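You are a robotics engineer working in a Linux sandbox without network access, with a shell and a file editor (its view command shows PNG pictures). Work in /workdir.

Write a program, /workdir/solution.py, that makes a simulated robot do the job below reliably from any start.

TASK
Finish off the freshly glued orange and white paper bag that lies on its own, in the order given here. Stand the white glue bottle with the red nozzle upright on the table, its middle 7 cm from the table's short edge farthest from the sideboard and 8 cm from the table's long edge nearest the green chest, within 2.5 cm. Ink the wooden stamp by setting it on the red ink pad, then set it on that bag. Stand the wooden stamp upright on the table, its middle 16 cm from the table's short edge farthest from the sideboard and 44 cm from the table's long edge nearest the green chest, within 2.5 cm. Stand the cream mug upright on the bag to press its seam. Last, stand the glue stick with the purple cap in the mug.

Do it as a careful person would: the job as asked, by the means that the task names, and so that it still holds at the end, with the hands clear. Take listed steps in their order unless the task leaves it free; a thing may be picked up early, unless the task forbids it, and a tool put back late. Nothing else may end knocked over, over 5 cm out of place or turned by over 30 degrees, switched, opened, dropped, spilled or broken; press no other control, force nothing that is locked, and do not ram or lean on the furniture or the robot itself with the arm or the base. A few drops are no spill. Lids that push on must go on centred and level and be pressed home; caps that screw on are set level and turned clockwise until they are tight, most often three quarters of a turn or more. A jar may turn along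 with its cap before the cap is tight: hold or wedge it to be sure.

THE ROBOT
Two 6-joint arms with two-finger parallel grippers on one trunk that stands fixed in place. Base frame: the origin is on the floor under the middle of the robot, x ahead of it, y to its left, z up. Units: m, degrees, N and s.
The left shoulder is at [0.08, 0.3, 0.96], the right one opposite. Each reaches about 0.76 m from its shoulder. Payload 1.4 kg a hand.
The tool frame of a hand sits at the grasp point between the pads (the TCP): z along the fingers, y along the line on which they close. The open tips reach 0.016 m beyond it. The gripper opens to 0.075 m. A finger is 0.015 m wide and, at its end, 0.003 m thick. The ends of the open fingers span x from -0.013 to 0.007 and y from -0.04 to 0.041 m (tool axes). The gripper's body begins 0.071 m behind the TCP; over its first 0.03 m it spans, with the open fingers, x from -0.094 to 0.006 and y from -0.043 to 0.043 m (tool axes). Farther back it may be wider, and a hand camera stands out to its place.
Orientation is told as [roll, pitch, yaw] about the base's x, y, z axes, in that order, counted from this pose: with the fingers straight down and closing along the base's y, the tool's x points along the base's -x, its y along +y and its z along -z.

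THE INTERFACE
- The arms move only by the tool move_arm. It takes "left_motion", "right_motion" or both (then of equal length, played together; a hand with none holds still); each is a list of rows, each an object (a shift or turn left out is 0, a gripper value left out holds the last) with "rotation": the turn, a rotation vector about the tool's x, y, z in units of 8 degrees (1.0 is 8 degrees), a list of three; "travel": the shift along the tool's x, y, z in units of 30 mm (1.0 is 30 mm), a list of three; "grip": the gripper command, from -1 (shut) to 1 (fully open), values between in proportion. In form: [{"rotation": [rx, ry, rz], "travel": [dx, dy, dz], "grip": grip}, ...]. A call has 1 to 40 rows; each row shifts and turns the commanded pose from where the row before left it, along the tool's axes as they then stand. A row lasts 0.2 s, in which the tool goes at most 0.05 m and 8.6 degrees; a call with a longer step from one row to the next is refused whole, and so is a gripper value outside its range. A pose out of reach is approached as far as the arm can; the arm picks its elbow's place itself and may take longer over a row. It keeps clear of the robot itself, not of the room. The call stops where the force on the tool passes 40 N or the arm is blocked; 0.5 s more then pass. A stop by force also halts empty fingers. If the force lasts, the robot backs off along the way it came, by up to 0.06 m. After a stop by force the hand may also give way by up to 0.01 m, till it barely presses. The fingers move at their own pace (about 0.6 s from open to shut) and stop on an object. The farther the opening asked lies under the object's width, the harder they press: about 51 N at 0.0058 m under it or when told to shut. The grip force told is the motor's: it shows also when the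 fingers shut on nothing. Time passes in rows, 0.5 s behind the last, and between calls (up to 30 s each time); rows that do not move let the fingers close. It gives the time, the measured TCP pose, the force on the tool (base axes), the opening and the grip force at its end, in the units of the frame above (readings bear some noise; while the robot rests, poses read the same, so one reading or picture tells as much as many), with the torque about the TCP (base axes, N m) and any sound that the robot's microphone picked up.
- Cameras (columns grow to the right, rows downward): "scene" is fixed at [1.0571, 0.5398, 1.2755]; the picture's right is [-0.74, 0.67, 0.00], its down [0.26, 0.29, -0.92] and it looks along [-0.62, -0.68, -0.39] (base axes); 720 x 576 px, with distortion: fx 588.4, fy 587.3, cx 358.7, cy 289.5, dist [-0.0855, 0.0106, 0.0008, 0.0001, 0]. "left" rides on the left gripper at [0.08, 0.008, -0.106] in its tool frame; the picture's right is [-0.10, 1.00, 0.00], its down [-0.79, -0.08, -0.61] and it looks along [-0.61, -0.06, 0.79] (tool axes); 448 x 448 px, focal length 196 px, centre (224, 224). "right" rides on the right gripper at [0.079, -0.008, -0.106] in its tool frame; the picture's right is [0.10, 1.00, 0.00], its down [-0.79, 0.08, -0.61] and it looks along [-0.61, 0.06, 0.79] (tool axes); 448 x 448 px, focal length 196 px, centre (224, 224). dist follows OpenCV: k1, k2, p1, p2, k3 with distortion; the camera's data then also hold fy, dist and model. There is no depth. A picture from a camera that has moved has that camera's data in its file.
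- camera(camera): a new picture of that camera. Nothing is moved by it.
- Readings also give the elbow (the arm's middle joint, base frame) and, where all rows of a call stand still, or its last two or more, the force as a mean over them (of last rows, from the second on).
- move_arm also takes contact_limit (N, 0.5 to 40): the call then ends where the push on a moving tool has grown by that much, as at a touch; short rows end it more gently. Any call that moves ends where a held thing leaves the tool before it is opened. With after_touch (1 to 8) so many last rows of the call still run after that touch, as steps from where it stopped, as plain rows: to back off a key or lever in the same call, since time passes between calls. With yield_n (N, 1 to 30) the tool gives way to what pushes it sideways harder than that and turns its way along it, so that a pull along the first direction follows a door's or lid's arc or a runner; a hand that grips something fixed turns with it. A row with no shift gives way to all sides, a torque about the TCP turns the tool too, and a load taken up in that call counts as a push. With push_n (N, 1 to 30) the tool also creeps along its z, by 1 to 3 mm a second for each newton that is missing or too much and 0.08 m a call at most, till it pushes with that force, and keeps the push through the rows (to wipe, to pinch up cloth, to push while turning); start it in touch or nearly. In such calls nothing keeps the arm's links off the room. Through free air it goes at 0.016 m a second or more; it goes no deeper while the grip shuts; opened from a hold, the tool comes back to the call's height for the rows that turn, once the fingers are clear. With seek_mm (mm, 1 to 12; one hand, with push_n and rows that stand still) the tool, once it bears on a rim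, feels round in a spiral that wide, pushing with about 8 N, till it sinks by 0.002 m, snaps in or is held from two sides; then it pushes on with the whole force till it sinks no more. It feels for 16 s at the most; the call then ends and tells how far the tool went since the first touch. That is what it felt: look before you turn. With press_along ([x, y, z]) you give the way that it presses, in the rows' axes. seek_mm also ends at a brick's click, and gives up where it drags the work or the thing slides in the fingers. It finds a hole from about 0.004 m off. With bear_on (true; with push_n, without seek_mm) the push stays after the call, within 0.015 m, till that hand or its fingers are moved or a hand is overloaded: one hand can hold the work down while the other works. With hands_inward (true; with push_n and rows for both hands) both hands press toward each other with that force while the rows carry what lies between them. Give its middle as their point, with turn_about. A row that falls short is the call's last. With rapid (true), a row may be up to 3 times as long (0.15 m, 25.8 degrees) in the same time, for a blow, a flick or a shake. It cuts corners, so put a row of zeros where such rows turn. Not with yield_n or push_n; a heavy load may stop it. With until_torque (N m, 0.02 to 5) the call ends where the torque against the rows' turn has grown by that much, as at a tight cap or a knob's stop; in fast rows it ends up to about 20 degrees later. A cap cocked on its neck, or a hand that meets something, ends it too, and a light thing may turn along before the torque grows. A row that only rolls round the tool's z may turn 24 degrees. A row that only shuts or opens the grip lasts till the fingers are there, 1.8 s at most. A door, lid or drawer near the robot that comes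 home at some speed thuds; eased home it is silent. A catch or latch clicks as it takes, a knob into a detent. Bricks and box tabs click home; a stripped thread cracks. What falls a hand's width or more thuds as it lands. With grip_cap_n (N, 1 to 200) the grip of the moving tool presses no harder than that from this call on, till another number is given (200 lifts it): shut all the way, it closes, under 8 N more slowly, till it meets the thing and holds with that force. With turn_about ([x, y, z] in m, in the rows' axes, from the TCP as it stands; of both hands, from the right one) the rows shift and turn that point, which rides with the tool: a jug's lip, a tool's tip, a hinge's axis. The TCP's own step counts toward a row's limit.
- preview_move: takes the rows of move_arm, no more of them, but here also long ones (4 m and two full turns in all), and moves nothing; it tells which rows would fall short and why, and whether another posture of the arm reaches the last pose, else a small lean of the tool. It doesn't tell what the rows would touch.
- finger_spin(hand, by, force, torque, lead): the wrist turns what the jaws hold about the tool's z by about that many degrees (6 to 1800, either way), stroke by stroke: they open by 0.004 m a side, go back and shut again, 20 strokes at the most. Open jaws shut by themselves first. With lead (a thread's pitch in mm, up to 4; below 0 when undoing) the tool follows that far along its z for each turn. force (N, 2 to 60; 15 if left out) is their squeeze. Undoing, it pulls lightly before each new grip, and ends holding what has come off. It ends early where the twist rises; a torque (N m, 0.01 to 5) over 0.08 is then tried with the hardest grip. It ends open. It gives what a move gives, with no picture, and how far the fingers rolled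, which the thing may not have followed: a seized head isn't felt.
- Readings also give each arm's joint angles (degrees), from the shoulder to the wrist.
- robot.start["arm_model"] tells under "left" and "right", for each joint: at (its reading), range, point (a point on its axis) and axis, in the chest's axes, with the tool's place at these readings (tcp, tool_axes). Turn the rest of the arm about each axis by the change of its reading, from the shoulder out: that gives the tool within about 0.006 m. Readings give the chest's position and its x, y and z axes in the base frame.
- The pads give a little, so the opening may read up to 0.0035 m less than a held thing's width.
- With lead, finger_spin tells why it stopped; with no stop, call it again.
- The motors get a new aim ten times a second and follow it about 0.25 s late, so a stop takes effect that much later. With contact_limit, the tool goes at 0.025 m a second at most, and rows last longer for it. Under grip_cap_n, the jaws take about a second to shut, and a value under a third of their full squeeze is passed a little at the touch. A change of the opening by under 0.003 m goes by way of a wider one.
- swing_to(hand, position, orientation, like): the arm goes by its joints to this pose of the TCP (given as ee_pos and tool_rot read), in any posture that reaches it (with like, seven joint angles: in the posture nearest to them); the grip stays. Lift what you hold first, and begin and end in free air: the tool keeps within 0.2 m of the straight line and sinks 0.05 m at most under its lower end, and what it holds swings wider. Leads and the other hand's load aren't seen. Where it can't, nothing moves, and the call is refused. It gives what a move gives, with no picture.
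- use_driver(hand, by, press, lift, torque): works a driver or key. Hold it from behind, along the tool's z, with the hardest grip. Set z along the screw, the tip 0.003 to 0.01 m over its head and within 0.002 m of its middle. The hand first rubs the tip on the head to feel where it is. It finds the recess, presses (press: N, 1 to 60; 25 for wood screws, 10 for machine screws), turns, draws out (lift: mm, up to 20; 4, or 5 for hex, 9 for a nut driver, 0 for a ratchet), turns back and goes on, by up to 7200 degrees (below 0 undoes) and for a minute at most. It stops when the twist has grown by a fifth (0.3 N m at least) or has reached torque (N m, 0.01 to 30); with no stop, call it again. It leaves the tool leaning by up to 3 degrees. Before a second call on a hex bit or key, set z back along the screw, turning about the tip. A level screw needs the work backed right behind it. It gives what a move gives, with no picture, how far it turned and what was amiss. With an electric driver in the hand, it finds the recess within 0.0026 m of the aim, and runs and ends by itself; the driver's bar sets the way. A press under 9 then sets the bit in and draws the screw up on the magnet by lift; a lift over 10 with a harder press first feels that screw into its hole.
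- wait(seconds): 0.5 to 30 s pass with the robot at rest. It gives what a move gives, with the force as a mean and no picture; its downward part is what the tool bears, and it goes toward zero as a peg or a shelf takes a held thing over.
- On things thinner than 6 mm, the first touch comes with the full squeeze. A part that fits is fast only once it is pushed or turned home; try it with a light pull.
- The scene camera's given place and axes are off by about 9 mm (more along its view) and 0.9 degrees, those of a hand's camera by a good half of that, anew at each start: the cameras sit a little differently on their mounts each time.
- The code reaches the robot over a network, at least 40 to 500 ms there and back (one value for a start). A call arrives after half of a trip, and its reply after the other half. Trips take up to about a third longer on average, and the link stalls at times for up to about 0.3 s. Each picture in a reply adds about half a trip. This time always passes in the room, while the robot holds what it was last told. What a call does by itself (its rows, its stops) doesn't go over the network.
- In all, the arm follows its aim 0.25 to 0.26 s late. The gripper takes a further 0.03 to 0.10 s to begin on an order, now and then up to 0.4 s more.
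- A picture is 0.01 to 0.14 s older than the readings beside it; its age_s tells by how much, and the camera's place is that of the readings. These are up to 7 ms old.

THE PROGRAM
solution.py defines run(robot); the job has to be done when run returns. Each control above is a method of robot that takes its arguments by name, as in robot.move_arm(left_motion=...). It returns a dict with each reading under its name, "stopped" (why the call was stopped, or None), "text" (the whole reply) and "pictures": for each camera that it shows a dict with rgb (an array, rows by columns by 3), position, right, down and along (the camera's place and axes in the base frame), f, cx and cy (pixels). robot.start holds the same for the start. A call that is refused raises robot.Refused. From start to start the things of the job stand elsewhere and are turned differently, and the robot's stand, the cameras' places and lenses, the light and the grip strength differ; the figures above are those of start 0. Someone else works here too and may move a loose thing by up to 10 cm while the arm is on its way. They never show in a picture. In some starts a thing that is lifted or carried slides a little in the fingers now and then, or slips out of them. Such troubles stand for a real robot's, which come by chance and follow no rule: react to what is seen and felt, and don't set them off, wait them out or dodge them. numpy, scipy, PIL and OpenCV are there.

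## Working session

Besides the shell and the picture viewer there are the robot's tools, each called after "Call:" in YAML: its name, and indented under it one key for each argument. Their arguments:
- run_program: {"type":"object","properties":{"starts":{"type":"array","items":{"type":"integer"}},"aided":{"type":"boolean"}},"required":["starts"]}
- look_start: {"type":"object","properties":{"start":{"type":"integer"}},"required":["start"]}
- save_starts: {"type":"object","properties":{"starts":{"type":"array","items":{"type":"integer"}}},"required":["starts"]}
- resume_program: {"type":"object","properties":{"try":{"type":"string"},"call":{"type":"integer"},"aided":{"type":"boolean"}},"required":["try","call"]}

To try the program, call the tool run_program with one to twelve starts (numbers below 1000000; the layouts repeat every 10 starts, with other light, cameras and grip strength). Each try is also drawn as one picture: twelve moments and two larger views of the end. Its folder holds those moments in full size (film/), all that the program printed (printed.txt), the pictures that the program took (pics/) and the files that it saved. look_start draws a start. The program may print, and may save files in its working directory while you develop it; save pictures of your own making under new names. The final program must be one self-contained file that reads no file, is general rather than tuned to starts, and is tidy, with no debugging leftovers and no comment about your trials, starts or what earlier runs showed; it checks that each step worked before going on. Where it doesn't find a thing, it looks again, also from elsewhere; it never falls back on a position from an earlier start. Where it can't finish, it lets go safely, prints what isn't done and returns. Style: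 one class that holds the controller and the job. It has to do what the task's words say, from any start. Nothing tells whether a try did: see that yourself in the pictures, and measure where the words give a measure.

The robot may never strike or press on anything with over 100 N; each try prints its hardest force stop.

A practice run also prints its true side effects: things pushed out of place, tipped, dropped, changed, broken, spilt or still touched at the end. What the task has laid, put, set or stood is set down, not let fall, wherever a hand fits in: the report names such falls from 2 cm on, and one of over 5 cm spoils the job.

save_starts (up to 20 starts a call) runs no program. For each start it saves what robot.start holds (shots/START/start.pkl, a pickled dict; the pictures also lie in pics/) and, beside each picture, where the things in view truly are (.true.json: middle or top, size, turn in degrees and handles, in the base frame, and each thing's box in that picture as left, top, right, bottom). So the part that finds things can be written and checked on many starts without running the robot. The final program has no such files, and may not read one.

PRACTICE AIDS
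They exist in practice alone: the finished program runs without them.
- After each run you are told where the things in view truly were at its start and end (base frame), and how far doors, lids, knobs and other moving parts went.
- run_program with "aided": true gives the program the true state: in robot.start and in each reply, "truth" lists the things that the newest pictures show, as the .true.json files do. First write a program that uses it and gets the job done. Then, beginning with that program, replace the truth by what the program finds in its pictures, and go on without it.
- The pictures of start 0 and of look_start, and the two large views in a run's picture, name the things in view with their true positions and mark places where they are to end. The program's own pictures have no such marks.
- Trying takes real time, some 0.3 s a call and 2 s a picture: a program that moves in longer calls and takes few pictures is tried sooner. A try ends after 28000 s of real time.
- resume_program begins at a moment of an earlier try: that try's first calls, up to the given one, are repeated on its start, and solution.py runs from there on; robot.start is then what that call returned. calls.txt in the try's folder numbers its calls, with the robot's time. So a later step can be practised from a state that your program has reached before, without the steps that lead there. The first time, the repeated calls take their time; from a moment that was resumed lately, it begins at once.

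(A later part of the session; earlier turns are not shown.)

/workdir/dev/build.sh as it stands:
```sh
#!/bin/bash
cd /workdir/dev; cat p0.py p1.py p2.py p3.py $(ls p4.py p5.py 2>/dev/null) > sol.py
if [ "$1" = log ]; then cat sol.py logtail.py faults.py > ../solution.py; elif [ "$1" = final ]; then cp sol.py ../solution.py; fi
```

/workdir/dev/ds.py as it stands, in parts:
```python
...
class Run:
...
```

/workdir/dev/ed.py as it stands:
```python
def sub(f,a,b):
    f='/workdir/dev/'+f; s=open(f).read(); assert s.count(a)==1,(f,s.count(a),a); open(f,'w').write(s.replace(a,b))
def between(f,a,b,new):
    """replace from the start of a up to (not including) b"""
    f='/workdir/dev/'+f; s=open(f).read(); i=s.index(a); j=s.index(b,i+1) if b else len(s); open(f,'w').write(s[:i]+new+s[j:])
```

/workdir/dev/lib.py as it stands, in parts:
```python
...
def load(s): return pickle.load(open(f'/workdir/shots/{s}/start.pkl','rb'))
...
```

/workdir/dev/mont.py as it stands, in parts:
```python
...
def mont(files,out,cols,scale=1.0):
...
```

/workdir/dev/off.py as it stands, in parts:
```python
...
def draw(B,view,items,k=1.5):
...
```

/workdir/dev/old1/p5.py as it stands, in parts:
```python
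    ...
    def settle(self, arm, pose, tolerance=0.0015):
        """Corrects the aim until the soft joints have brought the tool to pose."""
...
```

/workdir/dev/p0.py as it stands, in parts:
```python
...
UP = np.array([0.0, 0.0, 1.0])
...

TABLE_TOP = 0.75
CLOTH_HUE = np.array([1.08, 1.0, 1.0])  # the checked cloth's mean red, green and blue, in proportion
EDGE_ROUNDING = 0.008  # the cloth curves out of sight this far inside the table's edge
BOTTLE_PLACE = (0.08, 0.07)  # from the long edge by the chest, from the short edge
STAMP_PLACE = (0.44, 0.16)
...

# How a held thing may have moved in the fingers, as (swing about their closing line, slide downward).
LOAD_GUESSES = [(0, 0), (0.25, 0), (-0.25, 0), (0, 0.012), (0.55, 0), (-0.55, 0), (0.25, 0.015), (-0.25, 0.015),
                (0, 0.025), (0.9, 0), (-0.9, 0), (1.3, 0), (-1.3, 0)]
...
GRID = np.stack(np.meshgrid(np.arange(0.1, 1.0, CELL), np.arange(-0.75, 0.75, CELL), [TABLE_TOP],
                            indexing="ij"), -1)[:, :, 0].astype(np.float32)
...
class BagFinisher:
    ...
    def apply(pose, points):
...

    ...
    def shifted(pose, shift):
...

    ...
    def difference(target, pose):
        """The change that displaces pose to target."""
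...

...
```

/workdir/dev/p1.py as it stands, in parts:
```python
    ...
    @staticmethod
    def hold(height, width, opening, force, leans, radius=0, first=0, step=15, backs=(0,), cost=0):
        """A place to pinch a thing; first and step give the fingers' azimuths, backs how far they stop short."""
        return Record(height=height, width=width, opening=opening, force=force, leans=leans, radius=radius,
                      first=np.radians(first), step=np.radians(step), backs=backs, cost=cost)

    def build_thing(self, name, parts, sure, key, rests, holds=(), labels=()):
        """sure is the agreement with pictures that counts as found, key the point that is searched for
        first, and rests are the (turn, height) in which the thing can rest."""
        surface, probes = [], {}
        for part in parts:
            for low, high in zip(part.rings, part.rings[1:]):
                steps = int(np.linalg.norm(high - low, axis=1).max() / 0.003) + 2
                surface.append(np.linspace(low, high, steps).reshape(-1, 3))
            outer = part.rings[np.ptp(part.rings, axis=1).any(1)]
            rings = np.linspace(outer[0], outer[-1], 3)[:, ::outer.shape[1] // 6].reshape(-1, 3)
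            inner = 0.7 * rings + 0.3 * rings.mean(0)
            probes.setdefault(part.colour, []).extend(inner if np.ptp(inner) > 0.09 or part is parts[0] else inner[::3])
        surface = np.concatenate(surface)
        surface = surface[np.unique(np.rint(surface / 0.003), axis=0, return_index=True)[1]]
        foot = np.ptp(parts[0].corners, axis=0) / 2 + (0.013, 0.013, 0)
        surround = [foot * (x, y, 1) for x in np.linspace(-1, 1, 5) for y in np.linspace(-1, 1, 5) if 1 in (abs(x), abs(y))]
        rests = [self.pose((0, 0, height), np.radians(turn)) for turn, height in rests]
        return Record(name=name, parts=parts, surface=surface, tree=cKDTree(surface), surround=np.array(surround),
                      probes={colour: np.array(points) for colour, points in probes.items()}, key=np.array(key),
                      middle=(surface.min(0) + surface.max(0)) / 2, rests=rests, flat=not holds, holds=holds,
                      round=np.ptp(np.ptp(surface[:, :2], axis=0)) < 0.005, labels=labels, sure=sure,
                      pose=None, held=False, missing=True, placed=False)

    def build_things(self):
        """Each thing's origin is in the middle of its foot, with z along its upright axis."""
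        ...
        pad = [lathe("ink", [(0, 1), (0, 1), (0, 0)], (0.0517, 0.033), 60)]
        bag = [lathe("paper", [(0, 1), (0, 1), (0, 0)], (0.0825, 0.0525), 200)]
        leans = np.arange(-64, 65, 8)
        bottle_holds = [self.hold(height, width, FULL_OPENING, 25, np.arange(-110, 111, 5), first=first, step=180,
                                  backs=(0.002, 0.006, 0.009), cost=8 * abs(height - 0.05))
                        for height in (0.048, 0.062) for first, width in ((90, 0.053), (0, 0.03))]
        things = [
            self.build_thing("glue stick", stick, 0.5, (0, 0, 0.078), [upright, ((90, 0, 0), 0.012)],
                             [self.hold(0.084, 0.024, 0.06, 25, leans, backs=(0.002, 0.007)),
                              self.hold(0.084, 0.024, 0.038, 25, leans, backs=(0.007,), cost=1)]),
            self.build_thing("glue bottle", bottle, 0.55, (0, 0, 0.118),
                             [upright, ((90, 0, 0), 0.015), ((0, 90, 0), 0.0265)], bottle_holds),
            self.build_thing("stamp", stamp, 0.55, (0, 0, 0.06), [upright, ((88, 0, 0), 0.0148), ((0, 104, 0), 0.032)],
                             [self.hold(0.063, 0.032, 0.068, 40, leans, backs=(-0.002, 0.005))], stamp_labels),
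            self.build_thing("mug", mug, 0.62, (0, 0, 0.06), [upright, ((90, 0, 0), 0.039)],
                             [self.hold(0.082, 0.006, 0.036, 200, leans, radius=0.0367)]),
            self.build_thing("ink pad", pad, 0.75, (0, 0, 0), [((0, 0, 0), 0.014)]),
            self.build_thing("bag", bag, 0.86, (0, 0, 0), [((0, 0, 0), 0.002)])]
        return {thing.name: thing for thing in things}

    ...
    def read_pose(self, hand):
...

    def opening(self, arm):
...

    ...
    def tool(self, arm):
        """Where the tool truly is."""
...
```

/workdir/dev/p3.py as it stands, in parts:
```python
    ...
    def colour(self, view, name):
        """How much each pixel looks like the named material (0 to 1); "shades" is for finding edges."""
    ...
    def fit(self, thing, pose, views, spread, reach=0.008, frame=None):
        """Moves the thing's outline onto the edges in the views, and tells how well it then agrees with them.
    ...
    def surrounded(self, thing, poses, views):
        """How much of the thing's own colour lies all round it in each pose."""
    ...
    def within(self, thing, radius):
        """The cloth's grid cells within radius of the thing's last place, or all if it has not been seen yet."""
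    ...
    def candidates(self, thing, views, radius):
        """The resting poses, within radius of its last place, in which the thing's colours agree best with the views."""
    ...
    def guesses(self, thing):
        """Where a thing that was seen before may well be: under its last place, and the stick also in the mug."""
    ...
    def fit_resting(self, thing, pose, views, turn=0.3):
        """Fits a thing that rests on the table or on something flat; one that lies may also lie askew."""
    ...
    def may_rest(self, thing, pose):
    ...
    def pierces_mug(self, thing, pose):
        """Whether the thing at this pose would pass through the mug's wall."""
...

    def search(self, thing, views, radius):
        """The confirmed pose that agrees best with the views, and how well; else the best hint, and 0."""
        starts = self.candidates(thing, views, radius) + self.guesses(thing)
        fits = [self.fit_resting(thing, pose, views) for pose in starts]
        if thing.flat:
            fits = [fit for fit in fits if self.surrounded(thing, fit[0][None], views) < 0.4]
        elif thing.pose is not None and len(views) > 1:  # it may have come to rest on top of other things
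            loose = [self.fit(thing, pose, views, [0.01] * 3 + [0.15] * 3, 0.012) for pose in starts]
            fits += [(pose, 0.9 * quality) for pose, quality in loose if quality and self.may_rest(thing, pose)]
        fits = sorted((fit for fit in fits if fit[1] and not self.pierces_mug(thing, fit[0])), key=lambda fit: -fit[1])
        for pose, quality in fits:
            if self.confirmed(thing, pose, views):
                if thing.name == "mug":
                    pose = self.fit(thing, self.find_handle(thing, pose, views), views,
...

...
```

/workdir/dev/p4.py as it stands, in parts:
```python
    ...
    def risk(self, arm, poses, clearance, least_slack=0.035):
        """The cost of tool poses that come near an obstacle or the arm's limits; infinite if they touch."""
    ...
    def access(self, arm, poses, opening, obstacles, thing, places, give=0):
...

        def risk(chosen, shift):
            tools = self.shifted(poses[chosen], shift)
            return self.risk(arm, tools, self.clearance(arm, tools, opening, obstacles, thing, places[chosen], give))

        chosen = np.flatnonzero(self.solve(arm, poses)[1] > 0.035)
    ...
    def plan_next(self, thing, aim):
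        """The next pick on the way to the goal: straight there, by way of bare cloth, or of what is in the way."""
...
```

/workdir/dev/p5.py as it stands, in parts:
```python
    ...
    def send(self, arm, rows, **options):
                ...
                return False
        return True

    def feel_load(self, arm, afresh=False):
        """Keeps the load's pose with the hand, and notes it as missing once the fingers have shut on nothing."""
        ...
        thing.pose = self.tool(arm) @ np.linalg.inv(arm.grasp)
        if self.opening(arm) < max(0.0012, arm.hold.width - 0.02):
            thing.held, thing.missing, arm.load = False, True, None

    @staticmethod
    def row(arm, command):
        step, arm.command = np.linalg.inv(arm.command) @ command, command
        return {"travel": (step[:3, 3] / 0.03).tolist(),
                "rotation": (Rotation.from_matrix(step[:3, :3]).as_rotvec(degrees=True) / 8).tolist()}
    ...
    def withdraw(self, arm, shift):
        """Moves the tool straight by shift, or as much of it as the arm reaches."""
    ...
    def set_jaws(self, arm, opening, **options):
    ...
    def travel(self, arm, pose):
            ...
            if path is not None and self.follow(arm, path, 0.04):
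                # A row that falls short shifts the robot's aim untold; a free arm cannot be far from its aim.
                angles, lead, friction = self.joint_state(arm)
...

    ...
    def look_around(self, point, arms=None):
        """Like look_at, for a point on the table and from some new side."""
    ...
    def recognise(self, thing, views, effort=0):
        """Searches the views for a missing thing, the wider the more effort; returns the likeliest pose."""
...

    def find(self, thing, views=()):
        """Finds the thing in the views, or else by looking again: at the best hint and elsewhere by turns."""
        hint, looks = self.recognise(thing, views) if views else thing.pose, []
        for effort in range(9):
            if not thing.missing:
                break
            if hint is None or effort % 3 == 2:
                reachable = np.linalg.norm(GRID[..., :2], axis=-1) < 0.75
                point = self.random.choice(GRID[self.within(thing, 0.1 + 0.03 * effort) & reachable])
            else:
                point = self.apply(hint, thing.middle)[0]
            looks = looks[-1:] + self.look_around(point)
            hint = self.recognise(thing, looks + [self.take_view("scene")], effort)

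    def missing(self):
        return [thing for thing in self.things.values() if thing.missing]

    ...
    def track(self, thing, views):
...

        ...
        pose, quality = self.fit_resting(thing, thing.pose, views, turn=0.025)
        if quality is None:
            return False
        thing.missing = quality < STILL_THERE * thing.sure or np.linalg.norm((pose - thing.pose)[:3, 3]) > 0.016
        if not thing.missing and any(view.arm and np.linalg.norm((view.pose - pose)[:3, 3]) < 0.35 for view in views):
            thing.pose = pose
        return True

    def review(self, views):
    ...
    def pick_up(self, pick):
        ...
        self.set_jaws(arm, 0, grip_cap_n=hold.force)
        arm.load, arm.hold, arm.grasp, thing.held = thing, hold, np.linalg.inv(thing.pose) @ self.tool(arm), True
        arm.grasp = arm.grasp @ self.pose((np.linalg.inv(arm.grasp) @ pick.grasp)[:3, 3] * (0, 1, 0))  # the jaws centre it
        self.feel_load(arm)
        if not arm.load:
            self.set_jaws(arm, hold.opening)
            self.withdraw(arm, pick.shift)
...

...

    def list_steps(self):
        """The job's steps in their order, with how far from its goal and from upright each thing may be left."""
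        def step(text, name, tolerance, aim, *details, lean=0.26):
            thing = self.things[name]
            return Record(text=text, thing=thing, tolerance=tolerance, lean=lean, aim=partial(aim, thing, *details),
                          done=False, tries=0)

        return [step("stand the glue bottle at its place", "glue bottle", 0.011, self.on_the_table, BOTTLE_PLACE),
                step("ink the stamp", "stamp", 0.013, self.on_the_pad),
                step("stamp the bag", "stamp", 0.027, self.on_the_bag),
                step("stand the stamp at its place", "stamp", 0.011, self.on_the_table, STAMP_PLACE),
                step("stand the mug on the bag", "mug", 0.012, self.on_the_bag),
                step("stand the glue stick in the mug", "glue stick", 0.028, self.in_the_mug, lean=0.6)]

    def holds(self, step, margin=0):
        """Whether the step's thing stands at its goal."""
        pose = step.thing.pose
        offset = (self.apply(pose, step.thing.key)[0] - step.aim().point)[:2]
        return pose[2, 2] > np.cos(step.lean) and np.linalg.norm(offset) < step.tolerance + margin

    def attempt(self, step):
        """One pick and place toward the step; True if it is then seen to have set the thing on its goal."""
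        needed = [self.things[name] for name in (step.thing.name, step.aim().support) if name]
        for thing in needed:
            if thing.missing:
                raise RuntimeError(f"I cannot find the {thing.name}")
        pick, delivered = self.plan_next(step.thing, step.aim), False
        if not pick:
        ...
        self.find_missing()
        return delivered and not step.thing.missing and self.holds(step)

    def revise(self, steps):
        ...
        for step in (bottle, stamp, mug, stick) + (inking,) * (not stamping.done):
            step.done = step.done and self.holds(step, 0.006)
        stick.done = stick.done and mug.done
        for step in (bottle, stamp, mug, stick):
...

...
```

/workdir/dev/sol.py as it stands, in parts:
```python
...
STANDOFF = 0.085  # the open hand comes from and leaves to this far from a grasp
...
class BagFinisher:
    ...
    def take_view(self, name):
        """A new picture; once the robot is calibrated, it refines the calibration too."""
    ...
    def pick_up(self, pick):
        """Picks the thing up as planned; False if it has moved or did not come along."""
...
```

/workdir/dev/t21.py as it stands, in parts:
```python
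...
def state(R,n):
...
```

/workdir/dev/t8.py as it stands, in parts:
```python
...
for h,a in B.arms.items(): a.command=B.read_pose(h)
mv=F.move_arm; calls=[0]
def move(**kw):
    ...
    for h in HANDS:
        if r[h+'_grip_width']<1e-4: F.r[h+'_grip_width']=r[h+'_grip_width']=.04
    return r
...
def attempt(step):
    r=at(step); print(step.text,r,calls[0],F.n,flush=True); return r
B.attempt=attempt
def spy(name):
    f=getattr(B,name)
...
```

```bash
cd /workdir/dev; export OMP_NUM_THREADS=1 OPENBLAS_NUM_THREADS=1; cat > e6.py <<'EOF'
from ed import *
between('p5.py','                # A row that falls short shifts','                return True\n            self.withdraw(arm, 0.05','''                shift, turn = np.split(self.difference(arm.command, self.read_pose(arm.hand)), 2)
                if np.linalg.norm(shift) > 0.022 or np.linalg.norm(turn) > 0.06:
                    arm.command = self.read_pose(arm.hand)  # a row that falls short shifts the robot's aim untold
''')
# search
between('p3.py','    def search(self, thing, views, radius):','        for pose, quality in fits:\n','''    def settle(self, thing, starts, views):
        """The poses in which the thing could rest that fits from these starts lead to, with their agreement."""
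        fits = [self.fit_resting(thing, pose, views) for pose in starts]
        if thing.flat:
            fits = [fit for fit in fits if self.surrounded(thing, fit[0][None], views) < 0.4]
        elif thing.pose is not None and len(views) > 1:  # it may have come to rest on top of other things
            loose = [self.fit(thing, pose, views, [0.01] * 3 + [0.15] * 3, 0.012) for pose in starts]
            fits += [(pose, 0.9 * quality) for pose, quality in loose if quality and self.may_rest(thing, pose)]
        return [fit for fit in fits if fit[1] and not self.pierces_mug(thing, fit[0])]

    def search(self, thing, views, radius):
        """The confirmed pose that agrees best with the views, and how well; else the best hint, and 0."""
        fits = self.settle(thing, self.candidates(thing, views, radius) + self.guesses(thing), views)
        for view in views:  # what is hidden in most views may be plain in one
            if all(quality < thing.sure + 0.05 for _, quality in fits):
                fits += self.settle(thing, self.candidates(thing, [view], radius)[:3], views)
        fits.sort(key=lambda fit: -fit[1])
''')
between('p5.py','    def find(self, thing, views=()):','    def missing(self):','''    def find(self, thing, views=()):
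        """Finds the thing in the views, or else by looking again: at the best hint and elsewhere by turns."""
        hint, looks, points = self.recognise(thing, views) if views else thing.pose, [], []
        for effort in range(9):
            if not thing.missing:
                break
            if hint is None or effort % 3 == 2:
                reachable = np.linalg.norm(GRID[..., :2], axis=-1) < 0.75
                spots = self.random.choice(GRID[self.within(thing, 0.1 + 0.03 * effort) & reachable], 6)
                points.append(max(spots, key=lambda spot: min((np.linalg.norm(spot - p) for p in points), default=0)))
            else:
                points.append(self.apply(hint, thing.middle)[0])
            looks = looks[-1:] + self.look_around(points[-1])
            hint = self.recognise(thing, looks + [self.take_view("scene")], effort)

''')
sub('p5.py','''        if quality is None:
            return False
        thing.missing =''','''        if quality is None:
            return False
        for shift in NEAR_MISSES if 0.75 * thing.sure < quality < 0.85 else ():
            rival, agreement = self.fit_resting(thing, self.shifted(thing.pose, shift), views, turn=0.025)
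            if (agreement or 0) > 1.1 * quality:
                pose, quality = rival, agreement
        thing.missing =''')
sub('p0.py','''
# How a held thing may have moved''','''NEAR_MISSES = 0.019 * np.array([(1, 0, 0), (0, 1, 0), (-1, 0, 0), (0, -1, 0)])  # tried round a thing that fits poorly

# How a held thing may have moved''')
# approach
sub('p4.py','''        def risk(chosen, shift):
            tools = self.shifted(poses[chosen], shift)
''','''        def risk(chosen, shift):
            dip = DIP * np.linalg.norm(poses[chosen, :2, 3] - arm.base[:2], axis=1, keepdims=True)
            tools = self.shifted(poses[chosen], shift - np.minimum(dip, shift * UP))
''')
sub('p0.py','''
TABLE_TOP =''','''DIP = 0.018  # how far a moving hand may sink under its path, for each metre of reach

TABLE_TOP =''')
# grasp check
between('p1.py','    def hold(','    def build_thing(','''    def hold(height, width, opening, force, leans, radius=0, first=0, step=15, backs=(0,), cost=0, play=0.006):
        """A place to pinch a thing.

        first and step give the fingers' azimuths and backs how far they stop short. Shut jaws that stand wider
        than width and play have caught something else.
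        """
        return Record(height=height, width=width, opening=opening, force=force, leans=leans, radius=radius,
                      first=np.radians(first), step=np.radians(step), backs=backs, cost=cost, play=play)

''')
sub('p1.py','backs=(0.002, 0.007)),','backs=(0.002, 0.007), play=0.002),')
sub('p1.py','backs=(0.007,), cost=1)]','backs=(0.007,), cost=1, play=0.002)]')
sub('p1.py','''[self.hold(0.082, 0.006, 0.036, 200, leans, radius=0.0367)]),''','''[self.hold(0.082, 0.006, 0.036, 200, leans, radius=0.0367),
                              self.hold(0.087, 0.006, 0.036, 200, (-72, -64, 64, 72), radius=0.0367, cost=3)]),''')
sub('p5.py','''        if self.opening(arm) < max(0.0012, arm.hold.width - 0.02):
            thing.held, thing.missing, arm.load = False, True, None
''','''        if self.opening(arm) < max(0.0012, arm.hold.width - 0.02):
            self.lose_load(arm)

    @staticmethod
    def lose_load(arm):
        arm.load.held, arm.load.missing, arm.load = False, True, None
''')
between('p5.py','        arm.load, arm.hold, arm.grasp, thing.held =','        if not arm.load:\n            self.set_jaws(arm, hold.opening)','''        grasp = np.linalg.inv(thing.pose) @ self.tool(arm)
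        centring = (np.linalg.inv(grasp) @ pick.grasp)[:3, 3] * (0, 1, 0)  # the jaws push the thing to their middle
        arm.load, arm.hold, arm.grasp, thing.held = thing, hold, grasp @ self.pose(centring), True
        if self.opening(arm) > hold.width + hold.play:
            self.lose_load(arm)
        else:
            self.feel_load(arm)
''')
# steps
between('p5.py','    def list_steps(self):','    def attempt(self, step):','''    def list_steps(self):
        """The job's steps in their order.

        A thing has to be set within tolerance of its goal and lean of upright, and to stay within limit.
        """
        def step(text, name, tolerance, limit, aim, *details, lean=0.26):
            thing = self.things[name]
            return Record(text=text, thing=thing, tolerance=tolerance, limit=limit, lean=lean,
                          aim=partial(aim, thing, *details), done=False, tries=0)

        return [step("stand the glue bottle at its place", "glue bottle", 0.011, 0.017, self.on_the_table, BOTTLE_PLACE),
                step("ink the stamp", "stamp", 0.013, 0.019, self.on_the_pad),
                step("stamp the bag", "stamp", 0.027, 0.027, self.on_the_bag),
                step("stand the stamp at its place", "stamp", 0.011, 0.017, self.on_the_table, STAMP_PLACE),
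                step("stand the mug on the bag", "mug", 0.012, 0.025, self.on_the_bag),
                step("stand the glue stick in the mug", "glue stick", 0.03, 0.034, self.in_the_mug, lean=0.6)]

    def holds(self, step, distance):
        """Whether the step's thing stands within distance of its goal."""
        pose = step.thing.pose
        offset = (self.apply(pose, step.thing.key)[0] - step.aim().point)[:2]
        return pose[2, 2] > np.cos(step.lean) and np.linalg.norm(offset) < distance

''')
sub('p5.py','''        pick, delivered = self.plan_next(''','''        if step.aim().support == "mug" and self.holds(step, step.tolerance):
            return True
        pick, delivered = self.plan_next(''')
sub('p5.py','and self.holds(step)\n','and self.holds(step, step.tolerance)\n')
sub('p5.py','''            step.done = step.done and self.holds(step, 0.006)
''','''            if step.done and not self.holds(step, step.limit):
                step.thing.missing = True  # a second look comes before anything is undone
                self.find(step.thing)
                step.done = self.holds(step, step.limit)
''')
EOF
python e6.py; ./build.sh; cat > u11.py <<'EOF'
from off import *
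B,views,tp=pickle.load(open('/tmp/u2.pkl','rb')); old=B.things; B.things=B.build_things()
for k in old: B.things[k].pose,B.things[k].missing=old[k].pose,old[k].missing
t=time.time(); p,q=B.search(B.things['glue bottle'],views,1); print(q,B.difference(p,tp)*1000,time.time()-t)
EOF
python u11.py; cat > u12.py <<'EOF'
from t21 import *
np.set_printoptions(precision=2)
R=Run('010_start2209'); n=[n for n in R.notes if n['name']=='carry' and n['r'] is None][0]; B=state(R,n); t=B.things['mug']; P0=t.pose.copy()
print([x for x in R.log[160]['truth'] if x['name']=='mug'])
for g in ([153,154],[156,157],[156,159,160],[159,162,163],[162,165,166]):
    t.pose=P0.copy(); t.missing=True; V=[R.view(i) for i in g]; t0=time.time(); P,q=B.search(t,V,.17)
    print(g,round(q,2),mm(P[:3,3]),P[2,:3],[round(B.agreement(t,P,[v]) or 0,2) for v in V],round(time.time()-t0,1))
    if g[1]==159: ims=[draw(B,v,[(t,P)],1) for v in V[:2]]+[np.uint8(255*B.colour(v,'cream'))[...,None].repeat(3,2) for v in V[:2]]; mont(ims,'a.png',4)
EOF
python u12.py
```

```text
0.8256316951341022 [ -4.3   2.3   0.1 -13.7  25.1  19.6] 8.59099292755127
[{'name': 'mug', 'centre': [0.669, -0.238, 0.781], 'size': [0.116, 0.078, 0.095], 'yaw': -127.0, 'tilt': 89, 'foot_top_z': [0.719, 0.842], 'handles': [[0.646, -0.281, 0.757]]}]
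[153, 154] 0 [ 665 -218 754] [0.11 0.16 0.98] [np.float64(0.47), np.float64(0.31)] 2.5
[156, 157] 0 [ 665 -216 755] [0.08 0.17 0.98] [np.float64(0.5), np.float64(0.33)] 2.4
[156, 159, 160] 0.69 [ 714 -251 790] [-0.31  0.95  0.01] [np.float64(0.71), np.float64(0.65), np.float64(0.92)] 3.2
[159, 162, 163] 0.68 [ 714 -250 790] [-0.3   0.95  0.01] [np.float64(0.65), np.float64(0.6), np.float64(0.92)] 2.2
[162, 165, 166] 0 [ 696 -279 791] [-0.    1.    0.01] [np.float64(0.26), np.float64(0.3), np.float64(0.25)] 3.7
```

View /workdir/dev/a.png

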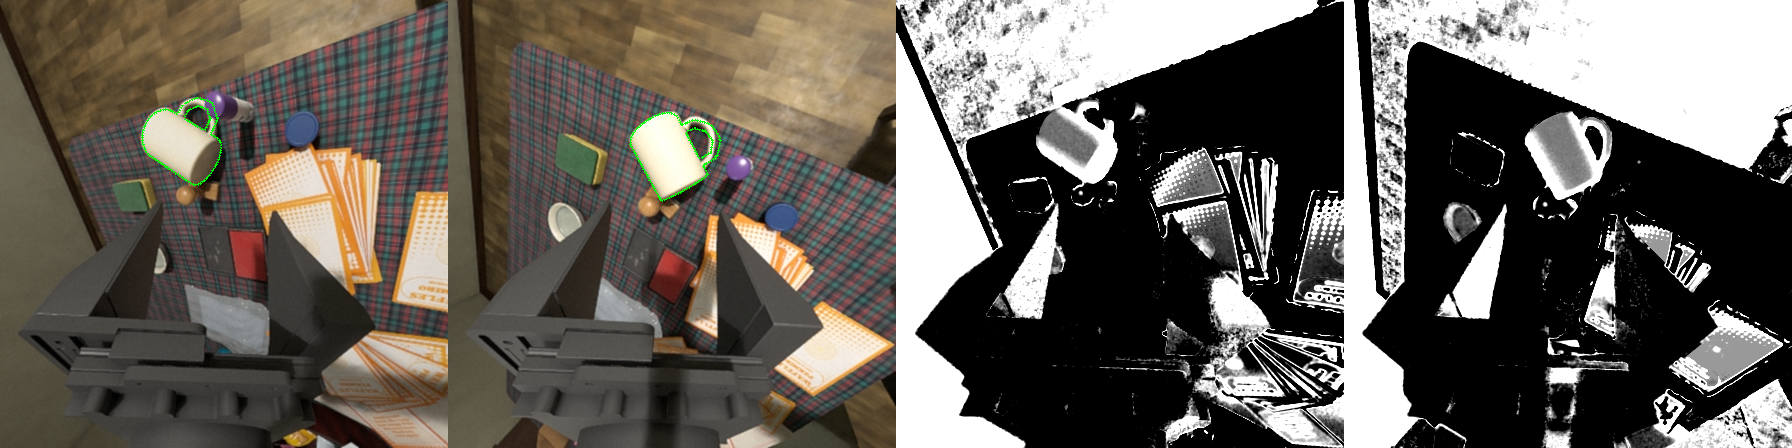

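```bash
cd /workdir/dev; export OMP_NUM_THREADS=1 OPENBLAS_NUM_THREADS=1; python - <<'EOF'
from ed import *
sub('t8.py',"def spy(name):","""sd=B.set_down
def set_down(arm,placing):
    t=arm.load; r=sd(arm,placing); t.pose=placing.pose.copy(); return r
B.set_down=set_down
pn=B.plan_next
def plan_next(t,aim):
    t0=time.time(); p=pn(t,aim)
    if p: print('    ',p.thing.name,p.arm.hand,'c%.1f'%p.cost,'lean%.0f'%np.degrees(np.arccos(-p.tool[2,2])),'way%.0f'%np.degrees(np.arccos(p.shift[2]/STANDOFF)),'h',p.hold.height,'aside'*bool(p.aside),'t%.0f'%(time.time()-t0),end=' ')
    return p
B.plan_next=plan_next
def spy(name):""")
sub('t8.py',"r[h+'_grip_width']=.04","r[h+'_grip_width']=W[0]")
sub('t8.py',"mv=F.move_arm; calls=[0]","mv=F.move_arm; calls=[0]; W=[.04]; pu=B.pick_up\ndef pick_up(p): W[0]=p.hold.width; return pu(p)\nB.pick_up=pick_up")
sub('t8.py',"print(step.text,r,calls[0],F.n,flush=True)","print(r,flush=True)")
EOF
ls /tmp/found*.pkl | wc -l; (for s in 0 1 2 3; do echo "L$s"; timeout 250 python t8.py $s; done > /tmp/a.txt 2>&1 &  for s in 4 5 8 9 16; do echo "L$s"; timeout 250 python t8.py $s; done > /tmp/b.txt 2>&1; wait); cat /tmp/a.txt /tmp/b.txt
```

```text
10
L0
     glue bottle right c2.2 lean44 way34 h 0.048  t0 True
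     stamp left c3.8 lean56 way44 h 0.063  t0 True
     stamp right c1.3 lean48 way37 h 0.063  t2 True
     stamp right c2.3 lean56 way44 h 0.063  t4 True
     mug right c4.0 lean48 way24 h 0.082  t4 True
     glue stick right c2.1 lean16 way12 h 0.084  t12 True
min slack 0.027478355888669426
L1
     glue bottle left c2.4 lean35 way27 h 0.062  t1 True
     stamp left c0.6 lean24 way19 h 0.063  t2 True
     stamp left c0.3 lean8 way6 h 0.063  t2 True
     stamp left c1.0 lean40 way31 h 0.063  t3 True
     mug left c1.9 lean40 way4 h 0.082  t2 True
     glue stick left c2.4 lean24 way18 h 0.084  t7 True
min slack 0.0794098340502972
L2
     glue bottle left c3.1 lean30 way3 h 0.062  t2 True
     stamp left c1.4 lean48 way38 h 0.063  t1 True
     stamp left c0.9 lean40 way31 h 0.063  t1 True
     stamp right c1.3 lean48 way37 h 0.063  t5 True
     mug right c1.4 lean32 way24 h 0.082  t3 True
     glue stick right c2.0 lean0 way0 h 0.084  t20 True
min slack 0.07461253478413687
L3
     glue bottle right c2.2 lean44 way4 h 0.048  t0 True
     stamp right c1.6 lean48 way38 h 0.063  t1 True
     stamp right c0.9 lean40 way31 h 0.063  t1 True
     stamp right c1.2 lean48 way37 h 0.063  t3 True
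     mug right c0.9 lean24 way19 h 0.082  t1 True
     glue stick right c2.0 lean0 way0 h 0.084  t17 True
min slack 0.06249857714704632
L4
     glue bottle right c2.2 lean45 way35 h 0.048  t0 True
     stamp right c3.8 lean56 way44 h 0.063  t1 True
     stamp right c1.1 lean48 way37 h 0.063  t1 True
     stamp right c2.1 lean48 way24 h 0.063  t5 True
     mug right c3.4 lean48 way4 h 0.082  t3 True
     glue stick right c2.0 lean0 way0 h 0.084  t17 True
min slack 0.03355149293760688
L5
     glue bottle right c2.3 lean44 way4 h 0.048  t0 True
     stamp left c1.6 lean48 way37 h 0.063  t1 True
     stamp left c1.1 lean48 way37 h 0.063  t1 True
     stamp right c3.5 lean56 way5 h 0.063  t5 True
     mug right c1.4 lean32 way25 h 0.082  t2 True
     glue stick right c2.1 lean16 way12 h 0.084  t15 True
min slack 0.12869419754391226
L8
     glue stick right c0.5 lean8 way6 h 0.084 aside t13 False
     glue bottle right c2.2 lean2 way1 h 0.048 aside t2 False
     glue bottle right c2.4 lean35 way27 h 0.062  t0 True
     stamp left c1.0 lean40 way31 h 0.063  t2 True
     stamp right c0.7 lean32 way25 h 0.063  t2 True
     stamp right c1.2 lean40 way31 h 0.063  t4 True
     mug right c1.0 lean24 way18 h 0.082  t2 True
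     glue stick left c2.0 lean0 way0 h 0.084  t29 True
min slack 0.13060294299169772
L9
     glue bottle right c2.4 lean39 way4 h 0.048  t0 True
     stamp left c2.3 lean56 way44 h 0.063  t1 True
     stamp right c0.9 lean40 way31 h 0.063  t1 True
     stamp right c1.8 lean48 way37 h 0.063  t5 True
     mug right c1.5 lean32 way25 h 0.082  t3 True
     glue stick right c2.3 lean24 way19 h 0.084  t9 True
min slack 0.06997313786796452
L16
     glue bottle right c2.4 lean40 way4 h 0.048  t1 True
     stamp left c1.9 lean56 way44 h 0.063  t1 True
     stamp right c1.0 lean40 way31 h 0.063  t1 True
     stamp right c1.2 lean48 way37 h 0.063  t3 True
     mug right c2.9 lean48 way4 h 0.082  t3 True
     glue stick right c2.0 lean16 way12 h 0.084  t15 True
min slack 0.11964394033003853
```

```bash
cd /workdir/dev; export OMP_NUM_THREADS=1 OPENBLAS_NUM_THREADS=1; rm -f /tmp/t15_*.pkl; (timeout 560 python t15.py 0 009_start102 009_start107 009_start131 010_start2005 008_start110 & timeout 560 python t15.py 1 009_start112 009_start120 009_start124 010_start2106 008_start118; wait); python t15r.py
```

```text
bottle stay 95 missing 1 wrong 0 q [0.6  0.65 0.72 0.82] t0.3 [('106', 106, 1, 0.75, 0)]
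bottle near 96 missing 87 wrong 9 q [0.2  0.87 0.94] t0.1 [('107', 180, 2, 0.79, 24), ('131', 128, 2, 0.72, 19), ('131', 153, 2, 0.76, 18)]
bottle far 97 missing 97 wrong 0 q [0.05 0.22 0.88] t0.1 []
stamp stay 88 missing 1 wrong 0 q [0.27 0.7  0.78 0.87] t0.2 [('131', 26, 1, 0.27, 0)]
stamp near 90 missing 86 wrong 1 q [0.19 0.86 0.93] t0.1 [('110', 44, 2, 0.92, 15)]
stamp far 87 missing 87 wrong 0 q [0.01 0.11 0.32] t0.1 []
mug stay 102 missing 2 wrong 0 q [0.49 0.71 0.77 0.87] t0.3 [('107', 26, 1, 0.71, 0), ('131', 26, 1, 0.49, 0)]
mug near 102 missing 91 wrong 10 q [0.43 0.89 0.98] t0.2 [('102', 179, 2, 0.69, 17), ('131', 48, 2, 0.82, 16), ('131', 88, 2, 0.87, 16)]
mug far 101 missing 101 wrong 0 q [0.19 0.34 0.63] t0.1 []
 stick stay 95 missing 0 wrong 0 q [0.62 0.64 0.68 0.81] t0.3 []
 stick near 96 missing 91 wrong 4 q [0.14 0.68 0.87] t0.1 [('102', 90, 2, 0.85, 16), ('110', 156, 2, 0.57, 17), ('120', 142, 2, 0.8, 27)]
 stick far 92 missing 92 wrong 0 q [0.05 0.19 0.44] t0.1 []
nk pad stay 106 missing 0 wrong 0 q [0.88 0.9  0.92 0.96] t0.1 []
nk pad near 106 missing 103 wrong 3 q [0.34 0.93 0.97] t0.1 [('110', 24, 2, 0.96, 15), ('110', 174, 2, 0.97, 15), ('106', 137, 2, 0.96, 16)]
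nk pad far 106 missing 106 wrong 0 q [0.05 0.22 0.43] t0.1 []
bag stay 96 missing 0 wrong 0 q [0.9  0.93 0.95 0.98] t0.1 []
bag near 97 missing 88 wrong 6 q [0.67 0.98 0.99] t0.1 [('102', 48, 2, 0.98, 17), ('112', 49, 2, 0.98, 17), ('124', 144, 2, 0.98, 17)]
bag far 100 missing 100 wrong 0 q [0.33 0.56 0.77] t0.1 []
```

```bash
cd /workdir/dev; ./build.sh log; python -c "import ast;ast.parse(open('../solution.py').read())"
```

```text
(no output)
```

Call:
run_program:
  starts: [200,204,208,202,210,214,201,203,205,206,207,209]
  aided: true

```text
start 200: the program ran to its end; ended at 359 s after 193 calls; force stops 0; side effects: none; picture: runs/011_start200/film.png
truly, at the start (base frame, m): glue bottle middle [0.403, -0.238, 0.765], turned -87.0 degrees; rubber stamp middle [0.71, 0.074, 0.789], turned 0.0 degrees; ink pad top [0.653, -0.023, 0.764], turned -90.0 degrees; folded bag blank middle [0.379, -0.047, 0.751], its own corners [[0.348, 0.037, 0.751], [0.345, -0.112, 0.751], [0.33, -0.125, 0.751], [0.334, 0.038, 0.751]], 49% lying open; mug middle [0.759, -0.274, 0.797], turned 8.0 degrees; glue stick middle [0.531, -0.273, 0.798], turned 109.0 degrees; pressed-flat bag blank middle [0.422, 0.299, 0.754], its own corners [[0.517, 0.281, 0.754], [0.398, 0.393, 0.754], [0.327, 0.317, 0.754], [0.447, 0.206, 0.754]], 100% lying open; glue cap middle [0.354, -0.24, 0.765], turned -87.0 degrees; printed sheet middle [0.425, 0.254, 0.753], its own corners [[0.326, 0.372, 0.753], [0.298, 0.164, 0.753], [0.524, 0.135, 0.752], [0.552, 0.343, 0.752]], 100% lying open; printed sheet middle [0.426, 0.252, 0.753], its own corners [[0.326, 0.371, 0.753], [0.3, 0.162, 0.753], [0.526, 0.134, 0.753], [0.552, 0.343, 0.753]], 100% lying open; printed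 sheet middle [0.43, 0.256, 0.752], its own corners [[0.333, 0.377, 0.752], [0.302, 0.17, 0.752], [0.527, 0.136, 0.752], [0.558, 0.343, 0.751]], 100% lying open; printed sheet middle [0.428, 0.251, 0.752], its own corners [[0.327, 0.369, 0.752], [0.303, 0.16, 0.752], [0.529, 0.134, 0.752], [0.553, 0.343, 0.752]], 100% lying open; printed sheet middle [0.419, 0.244, 0.75], its own corners [[0.314, 0.358, 0.75], [0.297, 0.149, 0.75], [0.524, 0.131, 0.75], [0.541, 0.34, 0.75]], 100% lying open; glue nozzle middle [0.335, -0.242, 0.765], turned to -0.0 degrees (shut 0.0, open 180.0); plain sheet middle [0.413, 0.433, 0.808], its own corners [[0.288, 0.411, 0.797], [0.477, 0.322, 0.811], [0.539, 0.455, 0.799], [0.349, 0.544, 0.812]], 100% lying open; pressed-flat bag blank middle [0.47, 0.206, 0.761], its own corners [[0.374, 0.213, 0.763], [0.505, 0.117, 0.762], [0.566, 0.2, 0.757], [0.435, 0.296, 0.758]], 100% lying open
truly, at the end (base frame, m): glue bottle middle [0.371, -0.242, 0.799], turned 165.0 degrees; rubber stamp middle [0.732, -0.15, 0.789], turned -60.0 degrees; ink pad top [0.653, -0.022, 0.764], turned -90.0 degrees; folded bag blank middle [0.384, -0.049, 0.75], its own corners [[0.352, 0.035, 0.751], [0.352, -0.114, 0.751], [0.337, -0.128, 0.751], [0.338, 0.035, 0.751]], 49% lying open; mug middle [0.388, -0.027, 0.798], turned 99.0 degrees; glue stick middle [0.39, -0.046, 0.806], turned 174.0 degrees; plain sheet middle [0.413, 0.433, 0.808], its own corners [[0.288, 0.411, 0.797], [0.477, 0.322, 0.811], [0.539, 0.455, 0.799], [0.349, 0.544, 0.812]], 100% lying open; cracker pack middle [0.428, 0.505, 0.777], turned -15.0 degrees; glue nozzle middle [0.371, -0.242, 0.868], turned to 0.0 degrees (shut 0.0, open 180.0); glue cap middle [0.371, -0.242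, 0.849], turned 165.0 degrees; drink sachet middle [0.491, 0.414, 0.798], turned -91.0 degrees; drink sachet middle [0.49, 0.412, 0.789], turned -94.0 degrees; drink sachet middle [0.489, 0.414, 0.781], turned -88.0 degrees; drink sachet middle [0.488, 0.412, 0.773], turned -91.0 degrees; wafer pack middle [0.502, 0.52, 0.77], turned -25.0 degrees; drink sachet middle [0.487, 0.414, 0.764], turned -94.0 degrees
truly, parts that move: glue nozzle turns from 0 (shut) to 180 (open) degrees: -0 at the start, -0 to -0 on the way, 0 at the end
calls 194 real 1101

start 204: the program did not end by itself; ended at 35 s after 20 calls; force stops 0; side effects: none; picture: runs/011_start204/film.png
truly, at the start (base frame, m): glue bottle middle [0.403, -0.288, 0.765], turned -87.0 degrees; rubber stamp middle [0.675, 0.018, 0.789], turned 0.0 degrees; ink pad top [0.653, -0.073, 0.764], turned -90.0 degrees; folded bag blank middle [0.379, -0.097, 0.751], its own corners [[0.348, -0.013, 0.751], [0.345, -0.162, 0.751], [0.33, -0.175, 0.751], [0.334, -0.012, 0.751]], 49% lying open; mug middle [0.753, -0.319, 0.797], turned 19.0 degrees; glue stick middle [0.488, -0.274, 0.798], turned 10.0 degrees; plain sheet middle [0.413, 0.383, 0.808], its own corners [[0.288, 0.361, 0.797], [0.477, 0.272, 0.811], [0.539, 0.405, 0.799], [0.349, 0.494, 0.812]], 100% lying open; glue nozzle middle [0.335, -0.292, 0.765], turned to -0.0 degrees (shut 0.0, open 180.0); glue cap middle [0.354, -0.29, 0.765], turned -87.0 degrees; drink sachet middle [0.491, 0.364, 0.798], turned -91.0 degrees; pressed-flat bag blank middle [0.422, 0.249, 0.754], its own corners [[0.517, 0.231, 0.754], [0.398, 0.342, 0.754], [0.328, 0.267, 0.754], [0.447, 0.156, 0.754]], 100% lying open; drink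 sachet middle [0.49, 0.362, 0.789], turned -94.0 degrees; printed sheet middle [0.425, 0.203, 0.753], its own corners [[0.326, 0.322, 0.753], [0.298, 0.114, 0.753], [0.524, 0.084, 0.752], [0.552, 0.293, 0.752]], 100% lying open; printed sheet middle [0.426, 0.202, 0.753], its own corners [[0.326, 0.321, 0.753], [0.3, 0.112, 0.753], [0.526, 0.084, 0.753], [0.552, 0.293, 0.753]], 100% lying open; printed sheet middle [0.43, 0.206, 0.752], its own corners [[0.333, 0.327, 0.752], [0.302, 0.119, 0.752], [0.527, 0.086, 0.752], [0.558, 0.293, 0.751]], 100% lying open; printed sheet middle [0.428, 0.201, 0.752], its own corners [[0.327, 0.319, 0.752], [0.303, 0.11, 0.752], [0.529, 0.084, 0.752], [0.553, 0.293, 0.752]], 100% lying open
truly, at the end (base frame, m): glue bottle middle [0.403, -0.288, 0.765], turned -87.0 degrees; rubber stamp middle [0.675, 0.018, 0.789], turned 0.0 degrees; ink pad top [0.653, -0.073, 0.764], turned -90.0 degrees; folded bag blank middle [0.379, -0.097, 0.751], its own corners [[0.348, -0.013, 0.751], [0.345, -0.162, 0.751], [0.33, -0.175, 0.751], [0.334, -0.012, 0.751]], 49% lying open; mug middle [0.753, -0.319, 0.797], turned 19.0 degrees; glue stick middle [0.488, -0.274, 0.798], turned 10.0 degrees; plain sheet middle [0.413, 0.383, 0.808], its own corners [[0.288, 0.361, 0.797], [0.477, 0.272, 0.811], [0.539, 0.405, 0.799], [0.349, 0.494, 0.812]], 100% lying open; cracker pack middle [0.428, 0.455, 0.777], turned -15.0 degrees; glue nozzle middle [0.335, -0.292, 0.765], turned to -0.0 degrees (shut 0.0, open 180.0); glue cap middle [0.354, -0.29, 0.765], turned -87.0 degrees; wafer pack middle [0.502, 0.47, 0.77], turned -25.0 degrees; drink sachet middle [0.491, 0.364, 0.798], turned -91.0 degrees; drink sachet middle [0.49, 0.362, 0.789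], turned -94.0 degrees; wooden bowl middle [0.51, 0.452, 0.781], turned -90.0 degrees; wooden stick middle [0.562, 0.529, 0.82], turned -22.0 degrees; open bag blank middle [0.419, 0.738, 0.751], its own corners [[0.31, 0.819, 0.759], [0.342, 0.646, 0.759], [0.532, 0.664, 0.75], [0.527, 0.827, 0.75]], 100% lying open
truly, parts that move: glue nozzle turns from 0 (shut) to 180 (open) degrees: -0 at the start, -0 to -0 on the way, -0 at the end

start 208: the program ran to its end; ended at 363 s after 227 calls; force stops 0; side effects: none; picture: runs/011_start208/film.png
truly, at the start (base frame, m): glue bottle middle [0.303, -0.238, 0.765], turned -87.0 degrees; rubber stamp middle [0.547, 0.072, 0.789], turned 0.0 degrees; ink pad top [0.553, -0.023, 0.764], turned -90.0 degrees; folded bag blank middle [0.279, -0.047, 0.751], its own corners [[0.248, 0.037, 0.751], [0.245, -0.112, 0.751], [0.23, -0.125, 0.751], [0.234, 0.038, 0.751]], 49% lying open; mug middle [0.614, -0.266, 0.797], turned -94.0 degrees; glue stick middle [0.396, -0.237, 0.798], turned -138.0 degrees; drink sachet middle [0.391, 0.414, 0.798], turned -91.0 degrees; jar lid middle [0.453, -0.219, 0.775], turned 59.0 degrees; drink sachet middle [0.39, 0.412, 0.789], turned -94.0 degrees; pressed-flat bag blank middle [0.322, 0.299, 0.754], its own corners [[0.417, 0.281, 0.754], [0.298, 0.393, 0.754], [0.227, 0.317, 0.754], [0.347, 0.206, 0.754]], 100% lying open; drink sachet middle [0.389, 0.414, 0.781], turned -88.0 degrees; balm jar middle [0.453, -0.219, 0.764], turned 59.0 degrees; drink sachet middle [0.388, 0.412, 0.773], turned -91.0 degrees; printed sheet middle [0.33, 0.256, 0.752], its own corners [[0.233, 0.377, 0.752], [0.202, 0.17, 0.752], [0.427, 0.136, 0.752],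 [0.458, 0.343, 0.751]], 100% lying open; printed sheet middle [0.326, 0.252, 0.753], its own corners [[0.226, 0.371, 0.753], [0.2, 0.162, 0.753], [0.426, 0.134, 0.753], [0.452, 0.343, 0.753]], 100% lying open; printed sheet middle [0.328, 0.251, 0.752], its own corners [[0.227, 0.369, 0.752], [0.203, 0.16, 0.752], [0.429, 0.134, 0.752], [0.453, 0.343, 0.752]], 100% lying open
truly, at the end (base frame, m): glue bottle middle [0.273, -0.245, 0.799], turned 174.0 degrees; rubber stamp middle [0.629, -0.152, 0.789], turned -166.0 degrees; ink pad top [0.553, -0.023, 0.764], turned -90.0 degrees; folded bag blank middle [0.272, -0.04, 0.75], its own corners [[0.24, 0.044, 0.751], [0.239, -0.105, 0.751], [0.224, -0.119, 0.751], [0.226, 0.044, 0.751]], 49% lying open; mug middle [0.287, -0.049, 0.798], turned -34.0 degrees; glue stick middle [0.271, -0.043, 0.806], turned -99.0 degrees; plain sheet middle [0.313, 0.433, 0.808], its own corners [[0.188, 0.411, 0.797], [0.377, 0.322, 0.811], [0.439, 0.455, 0.799], [0.249, 0.544, 0.812]], 100% lying open; drink sachet middle [0.391, 0.414, 0.798], turned -91.0 degrees; drink sachet middle [0.39, 0.412, 0.789], turned -94.0 degrees; drink sachet middle [0.389, 0.414, 0.781], turned -88.0 degrees; drink sachet middle [0.388, 0.412, 0.773], turned -91.0 degrees; wooden bowl middle [0.41, 0.502, 0.781], turned -90.0 degrees; drink sachet middle [0.387, 0.414, 0.764], turned -94.0 degrees; glue nozzle middle [0.272, -0.245, 0.868], turned to 0.0 degrees (shut 0.0, open 180.0); glue cap middle [0.273, -0.245, 0.849], turned 174.0 degrees; cake pack middle [0.489, 0.453, 0.781], turned -30.0 degrees
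truly, parts that move: glue nozzle turns from 0 (shut) to 180 (open) degrees: -0 at the start, -0 to -0 on the way, 0 at the end
calls 228 real 1250

start 202: the program ran to its end; ended at 337 s after 185 calls; force stops 0; side effects: none; picture: runs/011_start202/film.png
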